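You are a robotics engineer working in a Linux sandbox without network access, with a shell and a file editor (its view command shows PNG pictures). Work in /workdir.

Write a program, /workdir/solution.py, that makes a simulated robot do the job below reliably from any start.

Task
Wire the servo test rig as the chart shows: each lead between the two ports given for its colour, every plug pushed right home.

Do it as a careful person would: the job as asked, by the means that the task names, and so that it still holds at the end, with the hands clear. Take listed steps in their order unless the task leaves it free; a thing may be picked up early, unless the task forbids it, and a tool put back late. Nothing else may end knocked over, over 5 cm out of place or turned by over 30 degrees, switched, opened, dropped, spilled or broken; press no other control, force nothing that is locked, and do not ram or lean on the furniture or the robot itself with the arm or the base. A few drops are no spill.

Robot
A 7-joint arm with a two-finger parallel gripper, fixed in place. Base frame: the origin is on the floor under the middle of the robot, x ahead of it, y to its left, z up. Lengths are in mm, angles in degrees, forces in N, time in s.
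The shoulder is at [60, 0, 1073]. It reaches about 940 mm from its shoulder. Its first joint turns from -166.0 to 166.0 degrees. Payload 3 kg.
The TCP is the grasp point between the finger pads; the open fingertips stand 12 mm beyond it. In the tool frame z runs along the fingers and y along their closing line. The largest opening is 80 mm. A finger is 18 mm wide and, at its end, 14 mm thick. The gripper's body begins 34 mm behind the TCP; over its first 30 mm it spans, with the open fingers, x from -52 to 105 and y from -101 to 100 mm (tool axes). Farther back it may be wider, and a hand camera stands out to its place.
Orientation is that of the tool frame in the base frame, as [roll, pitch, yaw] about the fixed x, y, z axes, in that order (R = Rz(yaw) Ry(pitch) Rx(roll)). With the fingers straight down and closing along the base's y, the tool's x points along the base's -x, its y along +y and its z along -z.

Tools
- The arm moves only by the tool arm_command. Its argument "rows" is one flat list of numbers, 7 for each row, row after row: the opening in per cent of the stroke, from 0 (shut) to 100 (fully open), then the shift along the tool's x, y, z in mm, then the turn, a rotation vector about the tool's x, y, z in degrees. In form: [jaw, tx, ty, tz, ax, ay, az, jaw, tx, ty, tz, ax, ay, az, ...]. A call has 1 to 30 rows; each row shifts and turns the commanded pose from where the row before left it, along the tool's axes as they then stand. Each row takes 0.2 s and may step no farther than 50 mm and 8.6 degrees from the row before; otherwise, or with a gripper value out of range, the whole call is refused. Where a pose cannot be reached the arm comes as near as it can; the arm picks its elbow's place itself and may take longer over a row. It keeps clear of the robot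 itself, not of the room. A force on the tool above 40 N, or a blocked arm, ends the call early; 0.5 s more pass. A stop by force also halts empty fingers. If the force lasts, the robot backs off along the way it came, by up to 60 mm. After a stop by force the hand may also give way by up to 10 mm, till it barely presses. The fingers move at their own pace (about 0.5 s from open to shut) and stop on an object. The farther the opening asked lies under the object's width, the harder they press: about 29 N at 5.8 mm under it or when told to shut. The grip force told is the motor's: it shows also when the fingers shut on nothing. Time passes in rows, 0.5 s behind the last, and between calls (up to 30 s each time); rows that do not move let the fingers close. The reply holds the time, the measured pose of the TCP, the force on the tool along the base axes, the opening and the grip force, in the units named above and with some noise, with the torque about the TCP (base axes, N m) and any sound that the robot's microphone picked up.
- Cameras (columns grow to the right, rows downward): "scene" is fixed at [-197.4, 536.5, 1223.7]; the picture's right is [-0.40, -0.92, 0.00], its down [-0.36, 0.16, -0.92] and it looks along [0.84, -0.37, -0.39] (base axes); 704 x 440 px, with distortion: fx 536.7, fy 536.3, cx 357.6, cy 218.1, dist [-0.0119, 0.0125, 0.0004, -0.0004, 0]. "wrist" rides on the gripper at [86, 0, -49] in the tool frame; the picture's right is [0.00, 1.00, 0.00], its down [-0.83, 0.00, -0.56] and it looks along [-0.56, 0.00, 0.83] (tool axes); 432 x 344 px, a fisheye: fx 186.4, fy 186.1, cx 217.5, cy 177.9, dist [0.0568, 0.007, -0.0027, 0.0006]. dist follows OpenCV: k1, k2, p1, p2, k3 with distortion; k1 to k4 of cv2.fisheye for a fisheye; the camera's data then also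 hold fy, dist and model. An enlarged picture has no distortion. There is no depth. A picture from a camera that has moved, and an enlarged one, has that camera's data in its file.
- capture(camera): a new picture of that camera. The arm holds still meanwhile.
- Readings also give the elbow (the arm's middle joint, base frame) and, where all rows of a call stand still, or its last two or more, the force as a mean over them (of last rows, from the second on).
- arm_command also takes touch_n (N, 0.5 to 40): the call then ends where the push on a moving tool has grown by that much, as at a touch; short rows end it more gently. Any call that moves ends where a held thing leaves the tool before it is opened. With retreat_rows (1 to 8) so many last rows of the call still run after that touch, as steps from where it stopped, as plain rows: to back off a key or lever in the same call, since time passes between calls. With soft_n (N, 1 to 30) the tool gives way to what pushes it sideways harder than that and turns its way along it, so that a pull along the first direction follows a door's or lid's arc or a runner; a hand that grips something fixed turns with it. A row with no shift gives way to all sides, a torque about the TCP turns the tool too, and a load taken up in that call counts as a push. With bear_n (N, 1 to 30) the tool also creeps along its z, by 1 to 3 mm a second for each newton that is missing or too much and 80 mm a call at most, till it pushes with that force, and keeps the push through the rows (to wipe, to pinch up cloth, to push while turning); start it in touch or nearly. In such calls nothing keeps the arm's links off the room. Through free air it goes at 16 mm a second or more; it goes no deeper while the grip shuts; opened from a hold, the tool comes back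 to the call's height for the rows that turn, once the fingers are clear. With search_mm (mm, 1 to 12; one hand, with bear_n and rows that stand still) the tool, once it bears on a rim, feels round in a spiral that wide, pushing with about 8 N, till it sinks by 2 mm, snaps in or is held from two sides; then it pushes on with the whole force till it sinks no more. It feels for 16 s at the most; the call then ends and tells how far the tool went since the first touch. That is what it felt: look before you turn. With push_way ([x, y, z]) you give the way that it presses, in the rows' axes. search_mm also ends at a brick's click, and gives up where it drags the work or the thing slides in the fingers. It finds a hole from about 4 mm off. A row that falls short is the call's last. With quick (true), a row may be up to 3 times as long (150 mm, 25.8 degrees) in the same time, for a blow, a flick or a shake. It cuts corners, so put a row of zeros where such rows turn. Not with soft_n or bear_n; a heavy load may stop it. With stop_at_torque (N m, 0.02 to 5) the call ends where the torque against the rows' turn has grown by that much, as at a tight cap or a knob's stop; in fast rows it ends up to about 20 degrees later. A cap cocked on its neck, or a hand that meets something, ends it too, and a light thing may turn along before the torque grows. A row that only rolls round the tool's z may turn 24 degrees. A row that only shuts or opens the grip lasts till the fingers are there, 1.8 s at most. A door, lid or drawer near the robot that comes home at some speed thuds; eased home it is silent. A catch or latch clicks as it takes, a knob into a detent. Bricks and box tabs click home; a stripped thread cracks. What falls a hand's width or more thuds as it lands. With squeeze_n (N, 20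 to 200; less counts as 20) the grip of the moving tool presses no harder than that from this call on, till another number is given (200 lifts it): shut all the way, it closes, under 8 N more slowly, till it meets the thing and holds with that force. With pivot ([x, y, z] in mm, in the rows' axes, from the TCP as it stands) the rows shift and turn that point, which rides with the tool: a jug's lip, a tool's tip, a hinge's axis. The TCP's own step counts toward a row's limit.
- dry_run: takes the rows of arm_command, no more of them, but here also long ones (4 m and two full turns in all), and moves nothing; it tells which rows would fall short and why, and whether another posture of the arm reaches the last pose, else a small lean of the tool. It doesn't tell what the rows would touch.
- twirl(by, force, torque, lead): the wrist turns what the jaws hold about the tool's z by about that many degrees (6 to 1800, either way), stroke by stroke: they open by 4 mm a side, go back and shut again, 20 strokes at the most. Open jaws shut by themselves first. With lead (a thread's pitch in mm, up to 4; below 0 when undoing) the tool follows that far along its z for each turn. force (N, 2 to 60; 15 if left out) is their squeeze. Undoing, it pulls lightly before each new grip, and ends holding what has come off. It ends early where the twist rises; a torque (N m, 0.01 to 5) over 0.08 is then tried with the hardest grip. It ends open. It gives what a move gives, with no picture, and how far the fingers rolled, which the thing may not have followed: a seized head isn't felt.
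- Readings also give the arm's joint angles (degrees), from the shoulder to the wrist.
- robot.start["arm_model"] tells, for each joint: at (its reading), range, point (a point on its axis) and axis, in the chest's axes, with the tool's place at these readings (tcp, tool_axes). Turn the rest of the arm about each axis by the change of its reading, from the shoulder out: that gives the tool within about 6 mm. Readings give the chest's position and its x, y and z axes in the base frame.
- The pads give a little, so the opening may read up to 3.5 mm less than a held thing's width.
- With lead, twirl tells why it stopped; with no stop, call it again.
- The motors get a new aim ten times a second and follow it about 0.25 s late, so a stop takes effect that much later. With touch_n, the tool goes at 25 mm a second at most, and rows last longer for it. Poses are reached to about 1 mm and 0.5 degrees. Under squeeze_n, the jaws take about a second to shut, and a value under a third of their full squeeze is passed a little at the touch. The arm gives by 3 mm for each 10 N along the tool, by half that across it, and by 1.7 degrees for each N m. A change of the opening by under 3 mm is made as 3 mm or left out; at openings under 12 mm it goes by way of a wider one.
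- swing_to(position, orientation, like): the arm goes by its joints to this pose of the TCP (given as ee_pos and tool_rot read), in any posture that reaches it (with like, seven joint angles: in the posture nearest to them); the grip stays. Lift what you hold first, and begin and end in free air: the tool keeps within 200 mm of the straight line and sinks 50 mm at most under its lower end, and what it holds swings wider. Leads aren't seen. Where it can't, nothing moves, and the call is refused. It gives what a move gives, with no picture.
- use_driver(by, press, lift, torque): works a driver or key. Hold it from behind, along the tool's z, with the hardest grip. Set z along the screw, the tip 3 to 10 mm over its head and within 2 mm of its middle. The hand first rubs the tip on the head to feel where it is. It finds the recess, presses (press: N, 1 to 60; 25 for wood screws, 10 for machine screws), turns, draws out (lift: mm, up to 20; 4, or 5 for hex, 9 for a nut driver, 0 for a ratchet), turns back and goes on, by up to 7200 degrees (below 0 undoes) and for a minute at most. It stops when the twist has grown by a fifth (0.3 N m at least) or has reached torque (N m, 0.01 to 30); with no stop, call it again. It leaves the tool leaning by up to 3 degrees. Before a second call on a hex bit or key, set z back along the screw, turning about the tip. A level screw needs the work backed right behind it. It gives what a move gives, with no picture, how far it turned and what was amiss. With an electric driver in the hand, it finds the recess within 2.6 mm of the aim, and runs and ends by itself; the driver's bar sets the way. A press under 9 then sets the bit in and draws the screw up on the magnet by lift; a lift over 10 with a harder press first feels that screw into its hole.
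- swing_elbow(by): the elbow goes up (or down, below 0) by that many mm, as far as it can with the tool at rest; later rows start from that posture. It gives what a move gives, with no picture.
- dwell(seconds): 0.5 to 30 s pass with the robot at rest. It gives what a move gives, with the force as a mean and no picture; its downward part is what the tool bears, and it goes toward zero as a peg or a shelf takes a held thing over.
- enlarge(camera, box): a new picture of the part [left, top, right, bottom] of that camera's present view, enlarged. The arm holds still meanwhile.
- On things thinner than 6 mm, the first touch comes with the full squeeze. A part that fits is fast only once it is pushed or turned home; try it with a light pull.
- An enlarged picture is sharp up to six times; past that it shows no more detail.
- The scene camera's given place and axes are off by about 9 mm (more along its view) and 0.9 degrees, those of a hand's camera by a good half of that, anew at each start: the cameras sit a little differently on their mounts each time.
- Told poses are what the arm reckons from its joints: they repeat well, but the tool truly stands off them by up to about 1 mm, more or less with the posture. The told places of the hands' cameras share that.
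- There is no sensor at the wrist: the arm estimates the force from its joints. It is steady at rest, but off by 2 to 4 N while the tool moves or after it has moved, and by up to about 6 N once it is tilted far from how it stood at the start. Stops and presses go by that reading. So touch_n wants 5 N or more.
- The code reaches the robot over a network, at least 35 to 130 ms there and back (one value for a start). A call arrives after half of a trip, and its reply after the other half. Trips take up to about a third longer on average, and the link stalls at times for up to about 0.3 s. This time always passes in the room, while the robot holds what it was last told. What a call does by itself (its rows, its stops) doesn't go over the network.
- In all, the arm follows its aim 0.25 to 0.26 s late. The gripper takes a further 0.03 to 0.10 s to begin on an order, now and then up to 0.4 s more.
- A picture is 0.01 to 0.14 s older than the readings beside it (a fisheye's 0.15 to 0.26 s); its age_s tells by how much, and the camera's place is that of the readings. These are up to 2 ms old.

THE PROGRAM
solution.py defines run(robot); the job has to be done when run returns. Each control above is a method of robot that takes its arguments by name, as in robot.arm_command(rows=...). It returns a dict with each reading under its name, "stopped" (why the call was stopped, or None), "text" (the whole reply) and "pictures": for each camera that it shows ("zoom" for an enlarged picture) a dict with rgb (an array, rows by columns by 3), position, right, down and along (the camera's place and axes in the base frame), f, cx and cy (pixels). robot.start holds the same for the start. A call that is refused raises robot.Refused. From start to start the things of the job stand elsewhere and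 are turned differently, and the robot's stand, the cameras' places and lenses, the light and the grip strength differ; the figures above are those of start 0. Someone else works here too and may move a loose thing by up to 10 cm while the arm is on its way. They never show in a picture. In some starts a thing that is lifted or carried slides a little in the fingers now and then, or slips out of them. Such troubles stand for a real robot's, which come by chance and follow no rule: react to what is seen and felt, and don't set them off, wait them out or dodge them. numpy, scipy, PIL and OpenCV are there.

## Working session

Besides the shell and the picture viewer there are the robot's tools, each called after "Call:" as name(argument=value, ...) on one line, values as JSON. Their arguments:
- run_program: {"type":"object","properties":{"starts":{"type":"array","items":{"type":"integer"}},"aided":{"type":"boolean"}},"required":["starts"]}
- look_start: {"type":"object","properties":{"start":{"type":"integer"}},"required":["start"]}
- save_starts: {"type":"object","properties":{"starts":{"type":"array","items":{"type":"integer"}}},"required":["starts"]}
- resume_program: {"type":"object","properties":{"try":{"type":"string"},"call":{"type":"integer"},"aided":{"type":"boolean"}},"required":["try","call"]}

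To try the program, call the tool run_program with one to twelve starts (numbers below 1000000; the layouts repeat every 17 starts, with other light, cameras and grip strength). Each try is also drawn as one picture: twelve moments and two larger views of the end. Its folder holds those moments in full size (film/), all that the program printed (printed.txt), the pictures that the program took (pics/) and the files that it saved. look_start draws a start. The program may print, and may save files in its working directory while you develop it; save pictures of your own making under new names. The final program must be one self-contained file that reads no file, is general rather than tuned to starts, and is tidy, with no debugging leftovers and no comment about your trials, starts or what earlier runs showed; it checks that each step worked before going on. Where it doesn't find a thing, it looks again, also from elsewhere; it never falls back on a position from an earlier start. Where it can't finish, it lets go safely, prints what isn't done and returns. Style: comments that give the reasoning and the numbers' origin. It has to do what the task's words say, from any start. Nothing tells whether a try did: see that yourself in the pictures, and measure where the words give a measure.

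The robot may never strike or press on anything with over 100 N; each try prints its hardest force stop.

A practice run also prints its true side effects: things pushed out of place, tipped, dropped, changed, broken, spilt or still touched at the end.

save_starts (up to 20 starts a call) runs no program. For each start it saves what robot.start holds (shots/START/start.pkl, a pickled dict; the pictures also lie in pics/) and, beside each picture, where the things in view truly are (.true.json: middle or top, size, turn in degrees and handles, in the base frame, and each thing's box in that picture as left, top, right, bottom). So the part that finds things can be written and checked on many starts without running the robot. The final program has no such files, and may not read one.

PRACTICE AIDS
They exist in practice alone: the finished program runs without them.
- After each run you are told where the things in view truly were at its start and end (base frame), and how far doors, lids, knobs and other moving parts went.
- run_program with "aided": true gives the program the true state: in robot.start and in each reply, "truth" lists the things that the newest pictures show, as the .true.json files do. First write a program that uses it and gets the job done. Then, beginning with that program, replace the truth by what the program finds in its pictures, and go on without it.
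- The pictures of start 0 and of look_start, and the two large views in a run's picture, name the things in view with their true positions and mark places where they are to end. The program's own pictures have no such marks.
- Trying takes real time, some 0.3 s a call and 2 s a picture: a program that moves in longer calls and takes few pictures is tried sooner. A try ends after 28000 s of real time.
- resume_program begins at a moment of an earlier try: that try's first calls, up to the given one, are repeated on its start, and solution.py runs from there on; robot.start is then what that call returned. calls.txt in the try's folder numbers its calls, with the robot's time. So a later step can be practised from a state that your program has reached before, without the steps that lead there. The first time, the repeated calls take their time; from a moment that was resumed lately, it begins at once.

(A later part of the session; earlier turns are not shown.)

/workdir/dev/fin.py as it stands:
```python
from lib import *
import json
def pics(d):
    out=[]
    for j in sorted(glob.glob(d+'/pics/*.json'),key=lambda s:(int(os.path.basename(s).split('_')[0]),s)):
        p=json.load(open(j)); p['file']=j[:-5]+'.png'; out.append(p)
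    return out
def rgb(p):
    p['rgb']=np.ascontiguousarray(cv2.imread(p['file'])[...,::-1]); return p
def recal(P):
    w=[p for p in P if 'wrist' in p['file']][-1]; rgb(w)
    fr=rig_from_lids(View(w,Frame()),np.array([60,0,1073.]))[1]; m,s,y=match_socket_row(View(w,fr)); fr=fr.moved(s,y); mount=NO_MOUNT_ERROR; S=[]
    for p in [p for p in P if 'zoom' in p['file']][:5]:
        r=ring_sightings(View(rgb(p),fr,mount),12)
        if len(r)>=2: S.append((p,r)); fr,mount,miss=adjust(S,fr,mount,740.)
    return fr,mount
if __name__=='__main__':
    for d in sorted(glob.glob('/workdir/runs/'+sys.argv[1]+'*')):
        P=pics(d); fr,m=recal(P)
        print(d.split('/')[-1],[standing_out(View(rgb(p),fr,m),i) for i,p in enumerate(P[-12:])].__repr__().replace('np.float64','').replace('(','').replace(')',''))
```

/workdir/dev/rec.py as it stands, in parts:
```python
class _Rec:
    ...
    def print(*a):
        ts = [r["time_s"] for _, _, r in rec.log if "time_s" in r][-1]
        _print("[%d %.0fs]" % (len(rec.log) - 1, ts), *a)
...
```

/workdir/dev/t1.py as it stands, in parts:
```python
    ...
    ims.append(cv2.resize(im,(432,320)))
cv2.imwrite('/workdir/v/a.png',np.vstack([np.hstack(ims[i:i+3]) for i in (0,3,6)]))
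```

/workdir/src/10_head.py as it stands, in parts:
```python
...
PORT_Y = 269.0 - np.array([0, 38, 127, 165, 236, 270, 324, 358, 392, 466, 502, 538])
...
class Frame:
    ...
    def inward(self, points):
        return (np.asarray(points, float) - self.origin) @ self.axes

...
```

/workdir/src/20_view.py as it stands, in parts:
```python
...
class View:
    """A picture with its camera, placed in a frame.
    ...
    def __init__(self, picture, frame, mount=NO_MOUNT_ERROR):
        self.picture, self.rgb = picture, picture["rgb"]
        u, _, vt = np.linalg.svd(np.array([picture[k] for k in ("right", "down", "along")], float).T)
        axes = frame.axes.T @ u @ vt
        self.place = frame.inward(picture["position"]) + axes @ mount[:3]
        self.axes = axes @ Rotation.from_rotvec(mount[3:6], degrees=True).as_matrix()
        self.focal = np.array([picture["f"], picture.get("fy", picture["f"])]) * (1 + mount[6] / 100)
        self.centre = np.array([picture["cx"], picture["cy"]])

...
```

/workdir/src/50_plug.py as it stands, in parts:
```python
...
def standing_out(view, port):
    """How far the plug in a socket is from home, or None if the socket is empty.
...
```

Call:
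run_program(starts=[51000,51001,51002,51003,51004,51005,51006,51007,51008,51009,51010,51011])

```text
start 51000: the program ran to its end; ended at 868 s after 353 calls; force stops 0; side effects: none; picture: runs/030_start51000/film.png
truly, at the start (base frame, mm): green test lead middle [336.0, 365.0, 742.0]; green test plug middle [396.0, 484.0, 746.0], turned -36.0 degrees; green test plug middle [433.0, 457.0, 746.0], turned -36.0 degrees; red test lead middle [359.0, 255.0, 742.0]; red test plug middle [420.0, 370.0, 746.0], turned -38.0 degrees; red test plug middle [457.0, 341.0, 746.0], turned -38.0 degrees; yellow test lead middle [475.0, 144.0, 742.0]; yellow test plug middle [525.0, 268.0, 746.0], turned -32.0 degrees; yellow test plug middle [564.0, 243.0, 746.0], turned -32.0 degrees; black test lead middle [585.0, 104.0, 744.0]; black test plug middle [631.0, 228.0, 746.0], turned -30.0 degrees; black test plug middle [668.0, 202.0, 746.0], turned -29.0 degrees; white test lead middle [615.0, 60.0, 742.0]; white test plug middle [698.0, 163.0, 746.0], turned -44.0 degrees; white test plug middle [728.0, 130.0, 746.0], turned -49.0 degrees; blue test lead middle [681.0, -88.0, 742.0]
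truly, at the end (base frame, mm): green test lead middle [663.0, 100.0, 757.0]; green test plug middle [775.0, 159.0, 783.0], turned -45.0 degrees; green test plug middle [722.0, 212.0, 783.0], turned -45.0 degrees; red test lead middle [418.0, 340.0, 759.0]; red test plug middle [472.0, 462.0, 783.0], turned -45.0 degrees; red test plug middle [535.0, 399.0, 783.0], turned -45.0 degrees; yellow test lead middle [671.0, 102.0, 765.0]; yellow test plug middle [826.0, 108.0, 783.0], turned 144.0 degrees; yellow test plug middle [674.0, 260.0, 783.0], turned -45.0 degrees; black test lead middle [466.0, 319.0, 764.0]; black test plug middle [445.0, 489.0, 783.0], turned -45.0 degrees; black test plug middle [636.0, 298.0, 783.0], turned -45.0 degrees; white test lead middle [495.0, 259.0, 756.0]; white test plug middle [562.0, 372.0, 783.0], turned -45.0 degrees; white test plug middle [612.0, 322.0, 783.0], turned -45.0 degrees; blue test lead middle [665.0, 96.0, 760.0]
All six leads are wired, and every plug is seen to be home.

start 51001: the program ran to its end; ended at 1308 s after 597 calls; force stops 0; side effects: none; picture: runs/030_start51001/film.png
truly, at the start (base frame, mm): green test lead middle [349.0, 349.0, 743.0]; green test plug middle [409.0, 469.0, 746.0], turned -36.0 degrees; green test plug middle [445.0, 440.0, 746.0], turned -38.0 degrees; red test lead middle [393.0, 301.0, 743.0]; red test plug middle [483.0, 386.0, 746.0], turned -58.0 degrees; red test plug middle [512.0, 363.0, 746.0], turned -55.0 degrees; yellow test lead middle [421.0, 226.0, 742.0]; yellow test plug middle [523.0, 312.0, 746.0], turned -60.0 degrees; yellow test plug middle [546.0, 273.0, 746.0], turned -60.0 degrees; black test lead middle [513.0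, 135.0, 742.0]; black test plug middle [592.0, 239.0, 746.0], turned -47.0 degrees; black test plug middle [623.0, 205.0, 746.0], turned -47.0 degrees; white test lead middle [673.0, 50.0, 742.0]; white test plug middle [720.0, 174.0, 746.0], turned -31.0 degrees; white test plug middle [760.0, 151.0, 746.0], turned -31.0 degrees; blue test lead middle [738.0, -76.0, 742.0]
truly, at the end (base frame, mm): green test lead middle [656.0, 107.0, 758.0]; green test plug middle [775.0, 159.0, 783.0], turned -45.0 degrees; green test plug middle [722.0, 212.0, 783.0], turned -45.0 degrees; red test lead middle [416.0, 354.0, 761.0]; red test plug middle [472.0, 462.0, 783.0], turned 135.0 degrees; red test plug middle [535.0, 399.0, 783.0], turned 135.0 degrees; yellow test lead middle [662.0, 109.0, 760.0]; yellow test plug middle [674.0, 260.0, 783.0], turned -45.0 degrees; yellow test plug middle [826.0, 108.0, 783.0], turned 132.0 degrees; black test lead middle [468.0, 323.0, 769.0]; black test plug middle [636.0, 298.0, 783.0], turned -45.0 degrees; black test plug middle [445.0, 489.0, 783.0], turned 130.0 degrees; white test lead middle [509.0, 256.0, 756.0]; white test plug middle [612.0, 322.0, 783.0], turned -45.0 degrees; white test plug middle [562.0, 372.0, 783.0], turned -45.0 degrees; blue test lead middle [669.0, 108.0, 764.0]
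652 s: a red plug is laid down for a better grip.
744 s: a red plug is laid down for a better grip.
All six leads are wired, and every plug is seen to be home.

start 51002: the program ran to its end; ended at 925 s after 398 calls; force stops 0; side effects: none; picture: runs/030_start51002/film.png
truly, at the start (base frame, mm): green test lead middle [405.0, 339.0, 742.0]; green test plug middle [432.0, 469.0, 746.0], turned -22.0 degrees; green test plug middle [475.0, 452.0, 746.0], turned -22.0 degrees; red test lead middle [393.0, 256.0, 745.0]; red test plug middle [471.0, 364.0, 746.0], turned -45.0 degrees; red test plug middle [521.0, 299.0, 750.0], turned -62.0 degrees; yellow test lead middle [502.0, 270.0, 742.0]; yellow test plug middle [624.0, 324.0, 746.0], turned -73.0 degrees; yellow test plug middle [635.0, 278.0, 746.0], turned -76.0 degrees; black test lead middle [566.0, 158.0, 742.0]; black test plug middle [680.0, 221.0, 746.0], turned -71.0 degrees; black test plug middle [695.0, 177.0, 746.0], turned -71.0 degrees; white test lead middle [743.0, 5.0, 742.0]; white test plug middle [739.0, 136.0, 746.0], turned -10.0 degrees; white test plug middle [784.0, 133.0, 746.0], turned -9.0 degrees; blue test lead middle [714.0, -21.0, 745.0]
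truly, at the end (base frame, mm): green test lead middle [726.0, 98.0, 759.0]; green test plug middle [793.0, 212.0, 783.0], turned -45.0 degrees; green test plug middle [845.0, 159.0, 783.0], turned -45.0 degrees; red test lead middle [489.0, 340.0, 759.0]; red test plug middle [543.0, 462.0, 783.0], turned -45.0 degrees; red test plug middle [606.0, 399.0, 783.0], turned -45.0 degrees; yellow test lead middle [750.0, 114.0, 760.0]; yellow test plug middle [896.0, 109.0, 783.0], turned -45.0 degrees; yellow test plug middle [745.0, 260.0, 783.0], turned -45.0 degrees; black test lead middle [538.0, 318.0, 773.0]; black test plug middle [707.0, 298.0, 783.0], turned 135.0 degrees; black test plug middle [516.0, 489.0, 783.0], turned -45.0 degrees; white test lead middle [577.0, 252.0, 756.0]; white test plug middle [632.0, 372.0, 783.0], turned -45.0 degrees; white test plug middle [683.0, 322.0, 783.0], turned -45.0 degrees; blue test lead middle [739.0, 94.0, 763.0]
All six leads are wired, and every plug is seen to be home.

start 51003: the program ran to its end; ended at 972 s after 399 calls; force stops 0; side effects: none; picture: runs/030_start51003/film.png
truly, at the start (base frame, mm): green test lead middle [409.0, 2.0, 745.0]; green test plug middle [506.0, 86.0, 746.0], turned -63.0 degrees; green test plug middle [539.0, 48.0, 746.0], turned -63.0 degrees; red test lead middle [410.0, -30.0, 744.0]; red test plug middle [550.0, -13.0, 746.0], turned -90.0 degrees; red test plug middle [525.0, -58.0, 746.0], turned -82.0 degrees; yellow test lead middle [452.0, -97.0, 742.0]; yellow test plug middle [585.0, -96.0, 746.0], turned -100.0 degrees; yellow test plug middle [577.0, -142.0, 746.0], turned -100.0 degrees; black test lead middle [436.0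, -216.0, 742.0]; black test plug middle [566.0, -213.0, 746.0], turned -98.0 degrees; black test plug middle [559.0, -258.0, 746.0], turned -99.0 degrees; white test lead middle [432.0, -315.0, 743.0]; white test plug middle [563.0, -326.0, 746.0], turned -108.0 degrees; white test plug middle [549.0, -370.0, 746.0], turned -108.0 degrees; blue test lead middle [341.0, -381.0, 742.0]
truly, at the end (base frame, mm): green test lead middle [484.0, -361.0, 761.0]; green test plug middle [611.0, -311.0, 783.0], turned -90.0 degrees; green test plug middle [611.0, -385.0, 783.0], turned -90.0 degrees; red test lead middle [487.0, -8.0, 757.0]; red test plug middle [610.0, 43.0, 783.0], turned -90.0 degrees; red test plug middle [611.0, -46.0, 783.0], turned -90.0 degrees; yellow test lead middle [494.0, -350.0, 758.0]; yellow test plug middle [610.0, -243.0, 783.0], turned -90.0 degrees; yellow test plug middle [611.0, -457.0, 783.0], turned -90.0 degrees; black test lead middle [506.0, -53.0, 761.0]; black test plug middle [610.0, 81.0, 783.0], turned -90.0 degrees; black test plug middle [610.0, -189.0, 783.0], turned -90.0 degrees; white test lead middle [486.0, -111.0, 762.0]; white test plug middle [611.0, -155.0, 783.0], turned 90.0 degrees; white test plug middle [610.0, -84.0, 783.0], turned 90.0 degrees; blue test lead middle [490.0, -349.0, 756.0]
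All six leads are wired, and every plug is seen to be home.

start 51004: the program ran to its end; ended at 1168 s after 485 calls; force stops 0; side effects: none; picture: runs/030_start51004/film.png
truly, at the start (base frame, mm): green test lead middle [355.0, 391.0, 742.0]; green test plug middle [466.0, 465.0, 746.0], turned -66.0 degrees; green test plug middle [484.0, 422.0, 746.0], turned -67.0 degrees; red test lead middle [478.0, 279.0, 743.0]; red test plug middle [532.0, 403.0, 746.0], turned -33.0 degrees; red test plug middle [561.0, 369.0, 746.0], turned -27.0 degrees; yellow test lead middle [460.0, 215.0, 743.0]; yellow test plug middle [571.0, 281.0, 746.0], turned -70.0 degrees; yellow test plug middle [582.0, 267.0, 746.0], turned -58.0 degrees; black test lead middle [569.0, 221.0, 742.0]; black test plug middle [676.0, 299.0, 746.0], turned -71.0 degrees; black test plug middle [691.0, 255.0, 746.0], turned -71.0 degrees; white test lead middle [646.0, 45.0, 742.0]; white test plug middle [729.0, 153.0, 746.0], turned -40.0 degrees; white test plug middle [751.0, 119.0, 746.0], turned -48.0 degrees; blue test lead middle [710.0, 23.0, 744.0]
truly, at the end (base frame, mm): green test lead middle [755.0, 83.0, 765.0]; green test plug middle [845.0, 159.0, 783.0], turned -45.0 degrees; green test plug middle [793.0, 212.0, 783.0], turned -45.0 degrees; red test lead middle [488.0, 352.0, 759.0]; red test plug middle [606.0, 399.0, 783.0], turned -45.0 degrees; red test plug middle [543.0, 462.0, 783.0], turned -49.0 degrees; yellow test lead middle [742.0, 98.0, 769.0]; yellow test plug middle [896.0, 109.0, 783.0], turned 134.0 degrees; yellow test plug middle [745.0, 260.0, 783.0], turned -44.0 degrees; black test lead middle [541.0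, 318.0, 759.0]; black test plug middle [516.0, 489.0, 783.0], turned -45.0 degrees; black test plug middle [707.0, 298.0, 783.0], turned -45.0 degrees; white test lead middle [572.0, 264.0, 756.0]; white test plug middle [683.0, 322.0, 783.0], turned -45.0 degrees; white test plug middle [632.0, 372.0, 783.0], turned -45.0 degrees; blue test lead middle [734.0, 99.0, 758.0]
257 s: a yellow plug is laid down for a better grip.
All six leads are wired, and every plug is seen to be home.

start 51005: the program ran to its end; ended at 1045 s after 424 calls; force stops 1, the hardest at 40 N; side effects: none; picture: runs/030_start51005/film.png
truly, at the start (base frame, mm): green test lead middle [336.0, 526.0, 742.0]; green test plug middle [358.0, 657.0, 746.0], turned -19.0 degrees; green test plug middle [401.0, 642.0, 746.0], turned -19.0 degrees; red test lead middle [338.0, 314.0, 742.0]; red test plug middle [409.0, 424.0, 746.0], turned -42.0 degrees; red test plug middle [434.0, 400.0, 746.0], turned -38.0 degrees; yellow test lead middle [428.0, 404.0, 743.0]; yellow test plug middle [529.0, 488.0, 746.0], turned -59.0 degrees; yellow test plug middle [553.0, 448.0, 746.0], turned -59.0 degrees; black test lead middle [474.0, 325.0, 742.0]; black test plug middle [593.0, 367.0, 746.0], turned -83.0 degrees; black test plug middle [609.0, 323.0, 746.0], turned -83.0 degrees; white test lead middle [631.0, 212.0, 742.0]; white test plug middle [695.0, 329.0, 746.0], turned -38.0 degrees; white test plug middle [731.0, 300.0, 746.0], turned -38.0 degrees; blue test lead middle [711.0, 27.0, 742.0]
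truly, at the end (base frame, mm): green test lead middle [657.0, 239.0, 759.0]; green test plug middle [722.0, 353.0, 783.0], turned -45.0 degrees; green test plug middle [775.0, 301.0, 783.0], turned -45.0 degrees; red test lead middle [438.0, 469.0, 763.0]; red test plug middle [472.0, 604.0, 783.0], turned 170.0 degrees; red test plug middle [535.0, 541.0, 783.0], turned -45.0 degrees; yellow test lead middle [660.0, 253.0, 761.0]; yellow test plug middle [825.0, 250.0, 783.0], turned -45.0 degrees; yellow test plug middle [674.0, 401.0, 783.0], turned 135.0 degrees; black test lead middle [467.0, 464.0, 770.0]; black test plug middle [636.0, 439.0, 783.0], turned -45.0 degrees; black test plug middle [445.0, 630.0, 783.0], turned 135.0 degrees; white test lead middle [490.0, 408.0, 757.0]; white test plug middle [562.0, 514.0, 783.0], turned -45.0 degrees; white test plug middle [612.0, 463.0, 783.0], turned -45.0 degrees; blue test lead middle [669.0, 244.0, 772.0]
337 s: a red plug did not enter SUPPLY +.
823 s: a blue plug was not lifted.
All six leads are wired, and every plug is seen to be home.

start 51006: the program ran to its end; ended at 971 s after 369 calls; force stops 0; side effects: rig blue lead b is still touched; picture: runs/030_start51006/film.png
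truly, at the start (base frame, mm): green test lead middle [340.0, 350.0, 742.0]; green test plug middle [382.0, 476.0, 746.0], turned -28.0 degrees; green test plug middle [423.0, 455.0, 746.0], turned -28.0 degrees; red test lead middle [471.0, 297.0, 744.0]; red test plug middle [493.0, 423.0, 746.0], turned -22.0 degrees; red test plug middle [542.0, 409.0, 746.0], turned -24.0 degrees; yellow test lead middle [447.0, 298.0, 744.0]; yellow test plug middle [571.0, 360.0, 747.0], turned -78.0 degrees; yellow test plug middle [581.0, 276.0, 746.0], turned -87.0 degrees; black test lead middle [579.0, 114.0, 742.0]; black test plug middle [624.0, 235.0, 746.0], turned -33.0 degrees; black test plug middle [665.0, 214.0, 746.0], turned -32.0 degrees; white test lead middle [586.0, 43.0, 744.0]; white test plug middle [679.0, 143.0, 746.0], turned -46.0 degrees; white test plug middle [696.0, 109.0, 746.0], turned -51.0 degrees; blue test lead middle [761.0, -24.0, 742.0]
truly, at the end (base frame, mm): green test lead middle [690.0, 135.0, 758.0]; green test plug middle [758.0, 247.0, 783.0], turned -45.0 degrees; green test plug middle [810.0, 195.0, 783.0], turned -45.0 degrees; red test lead middle [453.0, 387.0, 758.0]; red test plug middle [570.0, 434.0, 783.0], turned -45.0 degrees; red test plug middle [507.0, 497.0, 783.0], turned -45.0 degrees; yellow test lead middle [735.0, 40.0, 750.0]; yellow test plug middle [611.0, 138.0, 746.0], turned 20.0 degrees; yellow test plug middle [855.0, 140.0, 783.0], turned -41.0 degrees; black test lead middle [502.0, 354.0, 764.0]; black test plug middle [480.0, 524.0, 783.0], turned -45.0 degrees; black test plug middle [671.0, 333.0, 783.0], turned -45.0 degrees; white test lead middle [528.0, 297.0, 757.0]; white test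 plug middle [597.0, 408.0, 783.0], turned -45.0 degrees; white test plug middle [647.0, 357.0, 783.0], turned -45.0 degrees; blue test lead middle [701.0, 132.0, 760.0]
800 s: a yellow plug is laid down for a better grip.
Stopped: row 1 steps farther than a row can; nothing moved
Stopped: row 1 steps farther than a row can; nothing moved
Not done: the yellow lead (OUT S to SERVO S).

start 51007: the program ran to its end; ended at 2205 s after 914 calls; force stops 1, the hardest at 40 N; side effects: none; picture: runs/030_start51007/film.png
truly, at the start (base frame, mm): green test lead middle [433.0, 177.0, 742.0]; green test plug middle [556.0, 227.0, 746.0], turned -78.0 degrees; green test plug middle [566.0, 182.0, 746.0], turned -78.0 degrees; red test lead middle [346.0, 97.0, 742.0]; red test plug middle [476.0, 85.0, 746.0], turned -105.0 degrees; red test plug middle [464.0, 41.0, 746.0], turned -105.0 degrees; yellow test lead middle [368.0, -19.0, 742.0]; yellow test plug middle [501.0, -4.0, 746.0], turned -93.0 degrees; yellow test plug middle [498.0, -49.0, 746.0], turned -93.0 degrees; black test lead middle [375.0, -193.0, 742.0]; black test plug middle [490.0, -131.0, 746.0], turned -72.0 degrees; black test plug middle [504.0, -175.0, 746.0], turned -72.0 degrees; white test lead middle [494.0, -184.0, 745.0]; white test plug middle [584.0, -92.0, 746.0], turned -93.0 degrees; white test plug middle [581.0, -138.0, 746.0], turned -93.0 degrees; blue test lead middle [428.0, -465.0, 741.0]
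truly, at the end (base frame, mm): green test lead middle [490.0, -241.0, 757.0]; green test plug middle [611.0, -285.0, 783.0], turned -90.0 degrees; green test plug middle [610.0, -211.0, 783.0], turned -90.0 degrees; red test lead middle [494.0, 92.0, 757.0]; red test plug middle [610.0, 54.0, 783.0], turned -90.0 degrees; red test plug middle [610.0, 143.0, 783.0], turned -90.0 degrees; yellow test lead middle [493.0, -249.0, 760.0]; yellow test plug middle [611.0, -143.0, 783.0], turned -90.0 degrees; yellow test plug middle [611.0, -357.0, 783.0], turned -90.0 degrees; black test lead middle [509.0, 49.0, 764.0]; black test plug middle [610.0, -89.0, 783.0], turned -90.0 degrees; black test plug middle [610.0, 181.0, 783.0], turned 90.0 degrees; white test lead middle [595.0, -12.0, 792.0]; white test plug middle [608.0, -55.0, 783.0], turned 90.0 degrees; white test plug middle [610.0, 16.0, 783.0], turned -90.0 degrees; blue test lead middle [488.0, -252.0, 762.0]
1008 s: a white plug is to come out of METER COM again.
1332 s: a white plug is to come out of IN + again.
1542 s: a white plug is to come out of IN + again.
1754 s: a white plug is to come out of IN + again.
1985 s: a white plug is to come out of IN + again.
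Not done: the white lead (METER COM to IN +).

start 51008: the program ran to its end; ended at 877 s after 363 calls; force stops 0; side effects: none; picture: runs/030_start51008/film.png
truly, at the start (base frame, mm): green test lead middle [202.0, 512.0, 742.0]; green test plug middle [313.0, 585.0, 746.0], turned -67.0 degrees; green test plug middle [331.0, 542.0, 746.0], turned -67.0 degrees; red test lead middle [262.0, 414.0, 742.0]; red test plug middle [369.0, 487.0, 746.0], turned -66.0 degrees; red test plug middle [388.0, 446.0, 746.0], turned -66.0 degrees; yellow test lead middle [382.0, 226.0, 742.0]; yellow test plug middle [442.0, 345.0, 746.0], turned -37.0 degrees; yellow test plug middle [479.0, 318.0, 746.0], turned -37.0 degrees; black test lead middle [478.0, 217.0, 742.0]; black test plug middle [555.0, 322.0, 746.0], turned -47.0 degrees; black test plug middle [587.0, 288.0, 746.0], turned -47.0 degrees; white test lead middle [500.0, 108.0, 742.0]; white test plug middle [597.0, 200.0, 746.0], turned -57.0 degrees; white test plug middle [623.0, 161.0, 746.0], turned -57.0 degrees; blue test lead middle [700.0, -36.0, 740.0]
truly, at the end (base frame, mm): green test lead middle [586.0, 178.0, 756.0]; green test plug middle [704.0, 230.0, 783.0], turned -45.0 degrees; green test plug middle [652.0, 282.0, 783.0], turned -45.0 degrees; red test lead middle [347.0, 411.0, 758.0]; red test plug middle [401.0, 533.0, 783.0], turned -45.0 degrees; red test plug middle [464.0, 470.0, 783.0], turned -45.0 degrees; yellow test lead middle [605.0, 169.0, 759.0]; yellow test plug middle [755.0, 179.0, 783.0], turned 135.0 degrees; yellow test plug middle [604.0, 330.0, 783.0], turned -45.0 degrees; black test lead middle [395.0, 390.0, 764.0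]; black test plug middle [374.0, 560.0, 783.0], turned -45.0 degrees; black test plug middle [565.0, 369.0, 783.0], turned -45.0 degrees; white test lead middle [426.0, 329.0, 756.0]; white test plug middle [491.0, 443.0, 783.0], turned -45.0 degrees; white test plug middle [541.0, 393.0, 783.0], turned -45.0 degrees; blue test lead middle [599.0, 178.0, 763.0]
All six leads are wired, and every plug is seen to be home.

start 51009: the program ran to its end; ended at 1132 s after 472 calls; force stops 0; side effects: none; picture: runs/030_start51009/film.png
truly, at the start (base frame, mm): green test lead middle [460.0, 113.0, 742.0]; green test plug middle [553.0, 208.0, 746.0], turned -55.0 degrees; green test plug middle [580.0, 170.0, 746.0], turned -55.0 degrees; red test lead middle [346.0, 4.0, 743.0]; red test plug middle [478.0, 28.0, 746.0], turned -88.0 degrees; red test plug middle [470.0, -13.0, 746.0], turned -85.0 degrees; yellow test lead middle [388.0, -60.0, 743.0]; yellow test plug middle [519.0, -68.0, 746.0], turned -99.0 degrees; yellow test plug middle [511.0, -113.0, 746.0], turned -106.0 degrees; black test lead middle [437.0, -145.0, 742.0]; black test plug middle [565.0, -172.0, 746.0], turned -112.0 degrees; black test plug middle [548.0, -215.0, 746.0], turned -112.0 degrees; white test lead middle [341.0, -294.0, 742.0]; white test plug middle [460.0, -234.0, 746.0], turned -73.0 degrees; white test plug middle [473.0, -278.0, 746.0], turned -73.0 degrees; blue test lead middle [435.0, -332.0, 742.0]
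truly, at the end (base frame, mm): green test lead middle [496.0, -309.0, 757.0]; green test plug middle [611.0, -335.0, 783.0], turned -90.0 degrees; green test plug middle [610.0, -261.0, 783.0], turned -90.0 degrees; red test lead middle [486.0, 49.0, 758.0]; red test plug middle [610.0, 93.0, 783.0], turned -90.0 degrees; red test plug middle [610.0, 4.0, 783.0], turned -90.0 degrees; yellow test lead middle [494.0, -308.0, 765.0]; yellow test plug middle [611.0, -407.0, 783.0], turned 90.0 degrees; yellow test plug middle [611.0, -193.0, 783.0], turned -90.0 degrees; black test lead middle [505.0, -2.0, 767.0]; black test plug middle [610.0, 131.0, 783.0], turned -90.0 degrees; black test plug middle [611.0, -139.0, 783.0], turned -90.0 degrees; white test lead middle [482.0, -74.0, 760.0]; white test plug middle [610.0, -34.0, 783.0], turned -90.0 degrees; white test plug middle [610.0, -105.0, 783.0], turned -90.0 degrees; blue test lead middle [490.0, -311.0, 758.0]
815 s: a yellow plug is laid down for a better grip.
976 s: a yellow plug was not lifted.
1034 s: a yellow plug is laid down for a better grip.
All six leads are wired, and every plug is seen to be home.

start 51010: the program ran to its end; ended at 956 s after 393 calls; force stops 0; side effects: none; picture: runs/030_start51010/film.png
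truly, at the start (base frame, mm): green test lead middle [415.0, -234.0, 742.0]; green test plug middle [491.0, -344.0, 746.0], turned -155.0 degrees; green test plug middle [449.0, -363.0, 746.0], turned -155.0 degrees; red test lead middle [198.0, -299.0, 742.0]; red test plug middle [315.0, -356.0, 746.0], turned -126.0 degrees; red test plug middle [288.0, -393.0, 746.0], turned -126.0 degrees; yellow test lead middle [247.0, -399.0, 742.0]; yellow test plug middle [378.0, -418.0, 746.0], turned -134.0 degrees; yellow test plug middle [346.0, -451.0, 746.0], turned -134.0 degrees; black test lead middle [93.0, -437.0, 742.0]; black test plug middle [196.0, -517.0, 746.0], turned -138.0 degrees; black test plug middle [162.0, -548.0, 746.0], turned -138.0 degrees; white test lead middle [59.0, -550.0, 742.0]; white test plug middle [171.0, -621.0, 746.0], turned -132.0 degrees; white test plug middle [140.0, -655.0, 746.0], turned -132.0 degrees; blue test lead middle [-39.0, -587.0, 742.0]
truly, at the end (base frame, mm): green test lead middle [89.0, -595.0, 759.0]; green test plug middle [212.0, -652.0, 783.0], turned -132.0 degrees; green test plug middle [159.0, -704.0, 783.0], turned -135.0 degrees; red test lead middle [360.0, -338.0, 765.0]; red test plug middle [399.0, -464.0, 783.0], turned -135.0 degrees; red test plug middle [462.0, -401.0, 783.0], turned 41.0 degrees; yellow test lead middle [92.0, -617.0, 759.0]; yellow test plug middle [260.0, -604.0, 783.0], turned -135.0 degrees; yellow test plug middle [108.0, -755.0, 783.0], turned -135.0 degrees; black test lead middle [316.0, -397.0, 767.0]; black test plug middle [489.0, -375.0, 783.0], turned -135.0 degrees; black test plug middle [298.0, -565.0, 783.0], turned -135.0 degrees; white test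 lead middle [267.0, -420.0, 755.0]; white test plug middle [372.0, -491.0, 783.0], turned -135.0 degrees; white test plug middle [322.0, -541.0, 783.0], turned -135.0 degrees; blue test lead middle [97.0, -593.0, 761.0]
All six leads are wired, and every plug is seen to be home.

start 51011: the program ran to its end; ended at 882 s after 370 calls; force stops 0; side effects: none; picture: runs/030_start51011/film.png
truly, at the start (base frame, mm): green test lead middle [303.0, -210.0, 742.0]; green test plug middle [395.0, -305.0, 746.0], turned -146.0 degrees; green test plug middle [359.0, -330.0, 746.0], turned -144.0 degrees; red test lead middle [208.0, -297.0, 742.0]; red test plug middle [330.0, -330.0, 746.0], turned -124.0 degrees; red test plug middle [302.0, -400.0, 746.0], turned -127.0 degrees; yellow test lead middle [266.0, -375.0, 743.0]; yellow test plug middle [368.0, -458.0, 746.0], turned -140.0 degrees; yellow test plug middle [337.0, -489.0, 746.0], turned -140.0 degrees; black test lead middle [78.0, -536.0, 742.0]; black test plug middle [199.0, -585.0, 746.0], turned -122.0 degrees; black test plug middle [174.0, -624.0, 746.0], turned -122.0 degrees; white test lead middle [-24.0, -544.0, 742.0]; white test plug middle [75.0, -632.0, 746.0], turned -141.0 degrees; white test plug middle [39.0, -661.0, 746.0], turned -141.0 degrees; blue test lead middle [-17.0, -688.0, 742.0]
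truly, at the end (base frame, mm): green test lead middle [66.0, -616.0, 761.0]; green test plug middle [176.0, -687.0, 783.0], turned -135.0 degrees; green test plug middle [124.0, -739.0, 783.0], turned -135.0 degrees; red test lead middle [313.0, -374.0, 764.0]; red test plug middle [427.0, -437.0, 783.0], turned -135.0 degrees; red test plug middle [364.0, -500.0, 783.0], turned 6.0 degrees; yellow test lead middle [71.0, -640.0, 766.0]; yellow test plug middle [73.0, -790.0, 783.0], turned 47.0 degrees; yellow test plug middle [224.0, -639.0, 783.0], turned -135.0 degrees; black test lead middle [286.0, -437.0, 760.0]; black test plug middle [263.0, -601.0, 783.0], turned 45.0 degrees; black test plug middle [453.0, -410.0, 783.0], turned -135.0 degrees; white test lead middle [226.0, -465.0, 757.0]; white test plug middle [287.0, -577.0, 783.0], turned -135.0 degrees; white test plug middle [337.0, -527.0, 783.0], turned -134.0 degrees; blue test lead middle [65.0, -628.0, 756.0]
All six leads are wired, and every plug is seen to be home.
```

View /workdir/runs/030_start51007/film.png

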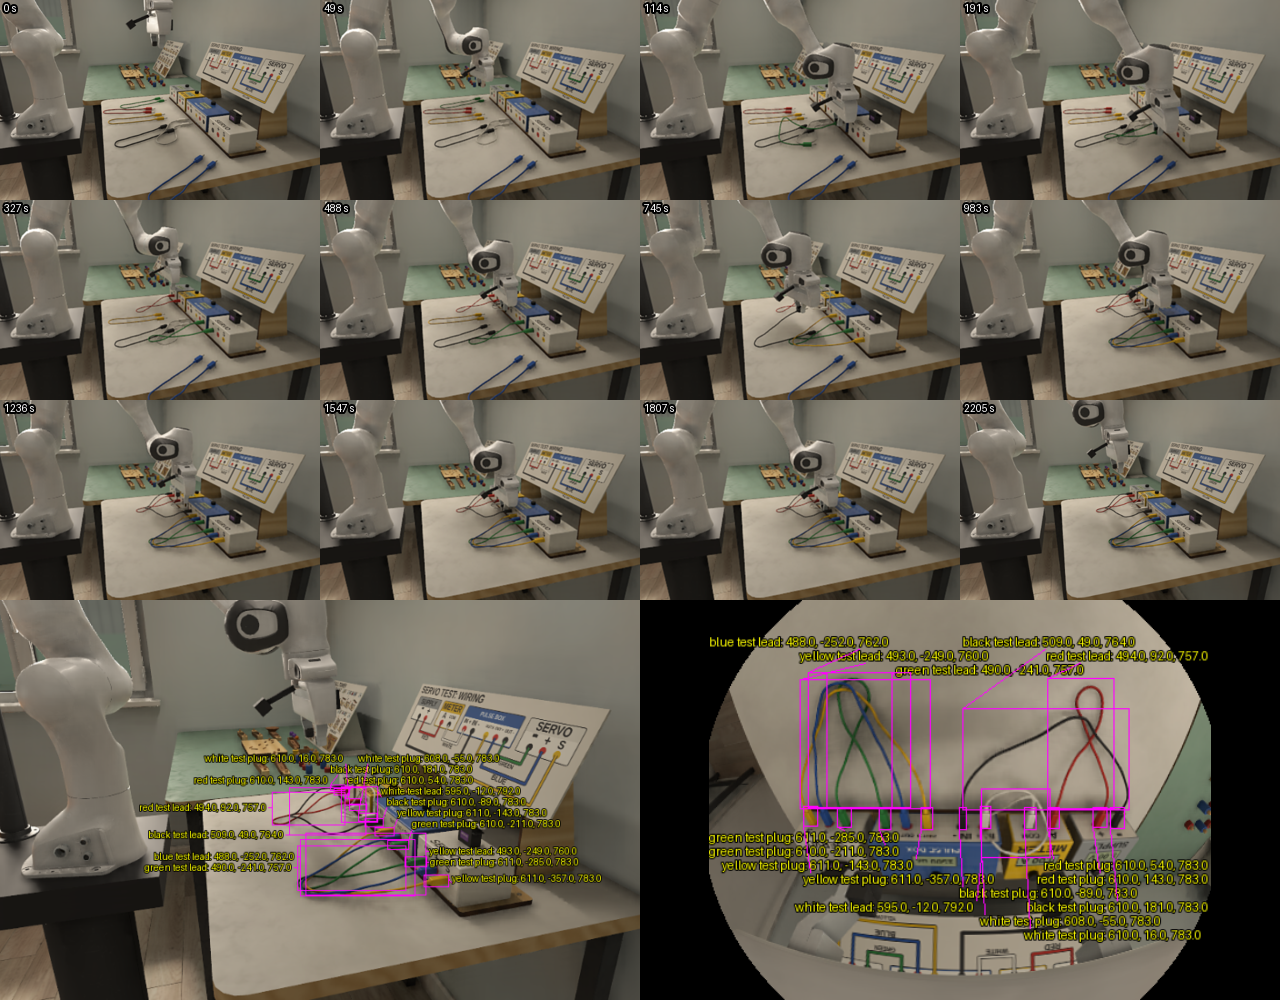

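```bash
cd /workdir; tail -16 runs/030_start51006/calls.txt | tr '\n' ';'; cd dev; python3 - <<'EOF'
from fin import *
P=pics('/workdir/runs/030_start51007'); fr,m=recal(P); ims=[]
for p in P:
    if 'zoom' not in p['file']: continue
    pos=fr.inward(p['position'])
    for port in (3,4):
        if abs(pos[1]-PORT_Y[port])<4 and abs(pos[0]+121)<4 and abs(pos[2]-149)<4:
            v=View(rgb(p),fr,m); o=standing_out(v,port); n=os.path.basename(p['file']).split('_')[0]
            print((n,port,o and float(o)),end=' ')
            im=cv2.resize(v.rgb[...,::-1],(300,300),interpolation=cv2.INTER_AREA); cv2.putText(im,'%s p%d %s'%(n,port,o),(3,20),0,.6,(255,0,255),2); ims.append(im)
P=pics('/workdir/runs/030_start51006')
ims=ims[:3]+ims[5:9]+ims[-1:]+[cv2.resize(cv2.imread(p['file']),(300,300),interpolation=cv2.INTER_AREA) for p in P[-4:]]
cv2.imwrite('/workdir/v/a.png',np.vstack([np.hstack(ims[i:i+4]) for i in (0,4,8)]))
EOF
```

```text
352 885.9 s arm_command;353 886.9 s arm_command;354 887.0 s enlarge;355 892.1 s arm_command;356 897.5 s arm_command;357 915.4 s arm_command;358 915.5 s enlarge;359 918.6 s arm_command;360 926.4 s arm_command;361 929.0 s arm_command;362 945.8 s arm_command;363 948.4 s arm_command;364 965.1 s arm_command;365 967.7 s arm_command;366 969.5 s arm_command;367 970.6 s arm_command;('239', 4, 2.75) ('249', 4, 3.5) ('259', 4, 3.5) ('269', 4, 3.75) ('446', 3, 1.0) ('448', 4, None) ('464', 3, 1.0) ('521', 4, 3.5) ('530', 4, 3.0) ('539', 4, 3.25) ('547', 3, 1.0) ('550', 4, 3.25) ('559', 4, 3.25) ('568', 4, 3.25) ('578', 4, 3.0) ('594', 4, 3.0) ('616', 4, 2.25) ('625', 4, 3.25) ('634', 4, 3.5) ('642', 3, 1.25) ('644', 4, 3.25) ('654', 4, 3.25) ('672', 4, 3.25) ('688', 4, 3.25) ('710', 4, 3.25) ('719', 4, 3.25) ('729', 4, 3.25) ('737', 3, 1.0) ('739', 4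, 3.5) ('748', 4, 3.25) ('757', 4, 3.25) ('767', 4, 3.25) ('783', 4, 3.0) ('809', 4, 3.25) ('827', 4, 3.0) ('835', 3, 1.0) ('837', 4, 3.25) ('856', 4, 3.25) ('865', 4, 3.25) ('881', 4, 3.25) ('905', 4, 3.25) ('930', 3, 0.75) ('932', 4, 3.0) ('942', 4, 3.25) ('951', 4, 3.5) ('960', 4, 3.0) 
```

View /workdir/v/a.png

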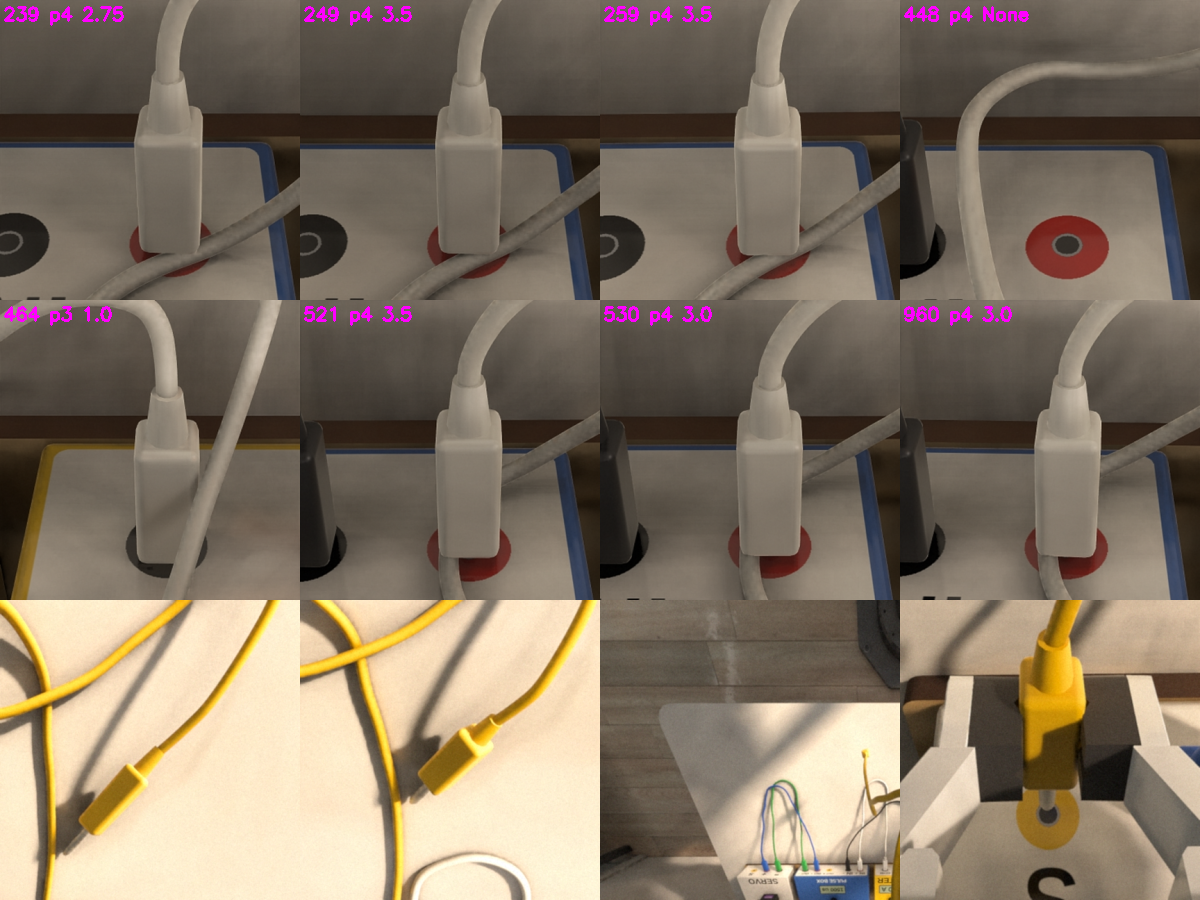

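```bash
cd /workdir; ls runs/030_start51007/film; sed -n 170,216p runs/030_start51007/calls.txt | sed 's/arm_command/a/;s/enlarge/E/' | tr '\n' ';'; cd dev; python3 - <<'EOF'
from fin import *
P=pics('/workdir/runs/030_start51007'); fr,m=recal(P); ims=[]
num=lambda p:int(os.path.basename(p['file']).split('_')[0])
for p in [p for p in P if num(p)<239][-8:]+[p for p in P if num(p)>269][:4]:
    im=cv2.resize(cv2.imread(p['file']),(330,330),interpolation=cv2.INTER_AREA); cv2.putText(im,'%d %s'%(num(p),fr.inward(p['position']).round()),(3,20),0,.55,(255,0,255),2); ims.append(im)
cv2.imwrite('/workdir/v/a.png',np.vstack([np.hstack(ims[i:i+4]) for i in (0,4,8)]))
EOF
```

```text
00_0s.png
01_49s.png
02_114s.png
03_191s.png
04_327s.png
05_488s.png
06_745s.png
07_983s.png
08_1236s.png
09_1547s.png
10_1807s.png
11_2205s.png
170 428.0 s E;171 429.8 s a;172 429.8 s E;173 435.5 s a;174 435.6 s E;175 437.4 s a;176 437.4 s E;177 439.2 s a;178 439.2 s E;179 443.6 s a;180 443.6 s E;181 445.4 s a;182 445.5 s E;183 447.2 s a;184 447.3 s E;185 451.5 s a;186 451.6 s E;187 453.3 s a;188 453.4 s E;189 455.2 s a;190 455.2 s E;191 461.2 s a;192 462.6 s a;193 464.1 s a;194 465.1 s a;195 468.9 s a;196 480.5 s a;197 480.5 s E;198 483.5 s a;199 487.7 s a;200 489.4 s a;201 490.8 s a;202 492.1 s a;203 492.2 s E;204 493.6 s a;205 496.3 s a;206 497.5 s a;207 500.1 s a;208 514.7 s a;209 515.7 s a;210 516.9 s a;211 518.2 s a;212 518.3 s E;213 519.6 s a;214 522.4 s a;215 523.4 s a;216 525.9 s a;
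```

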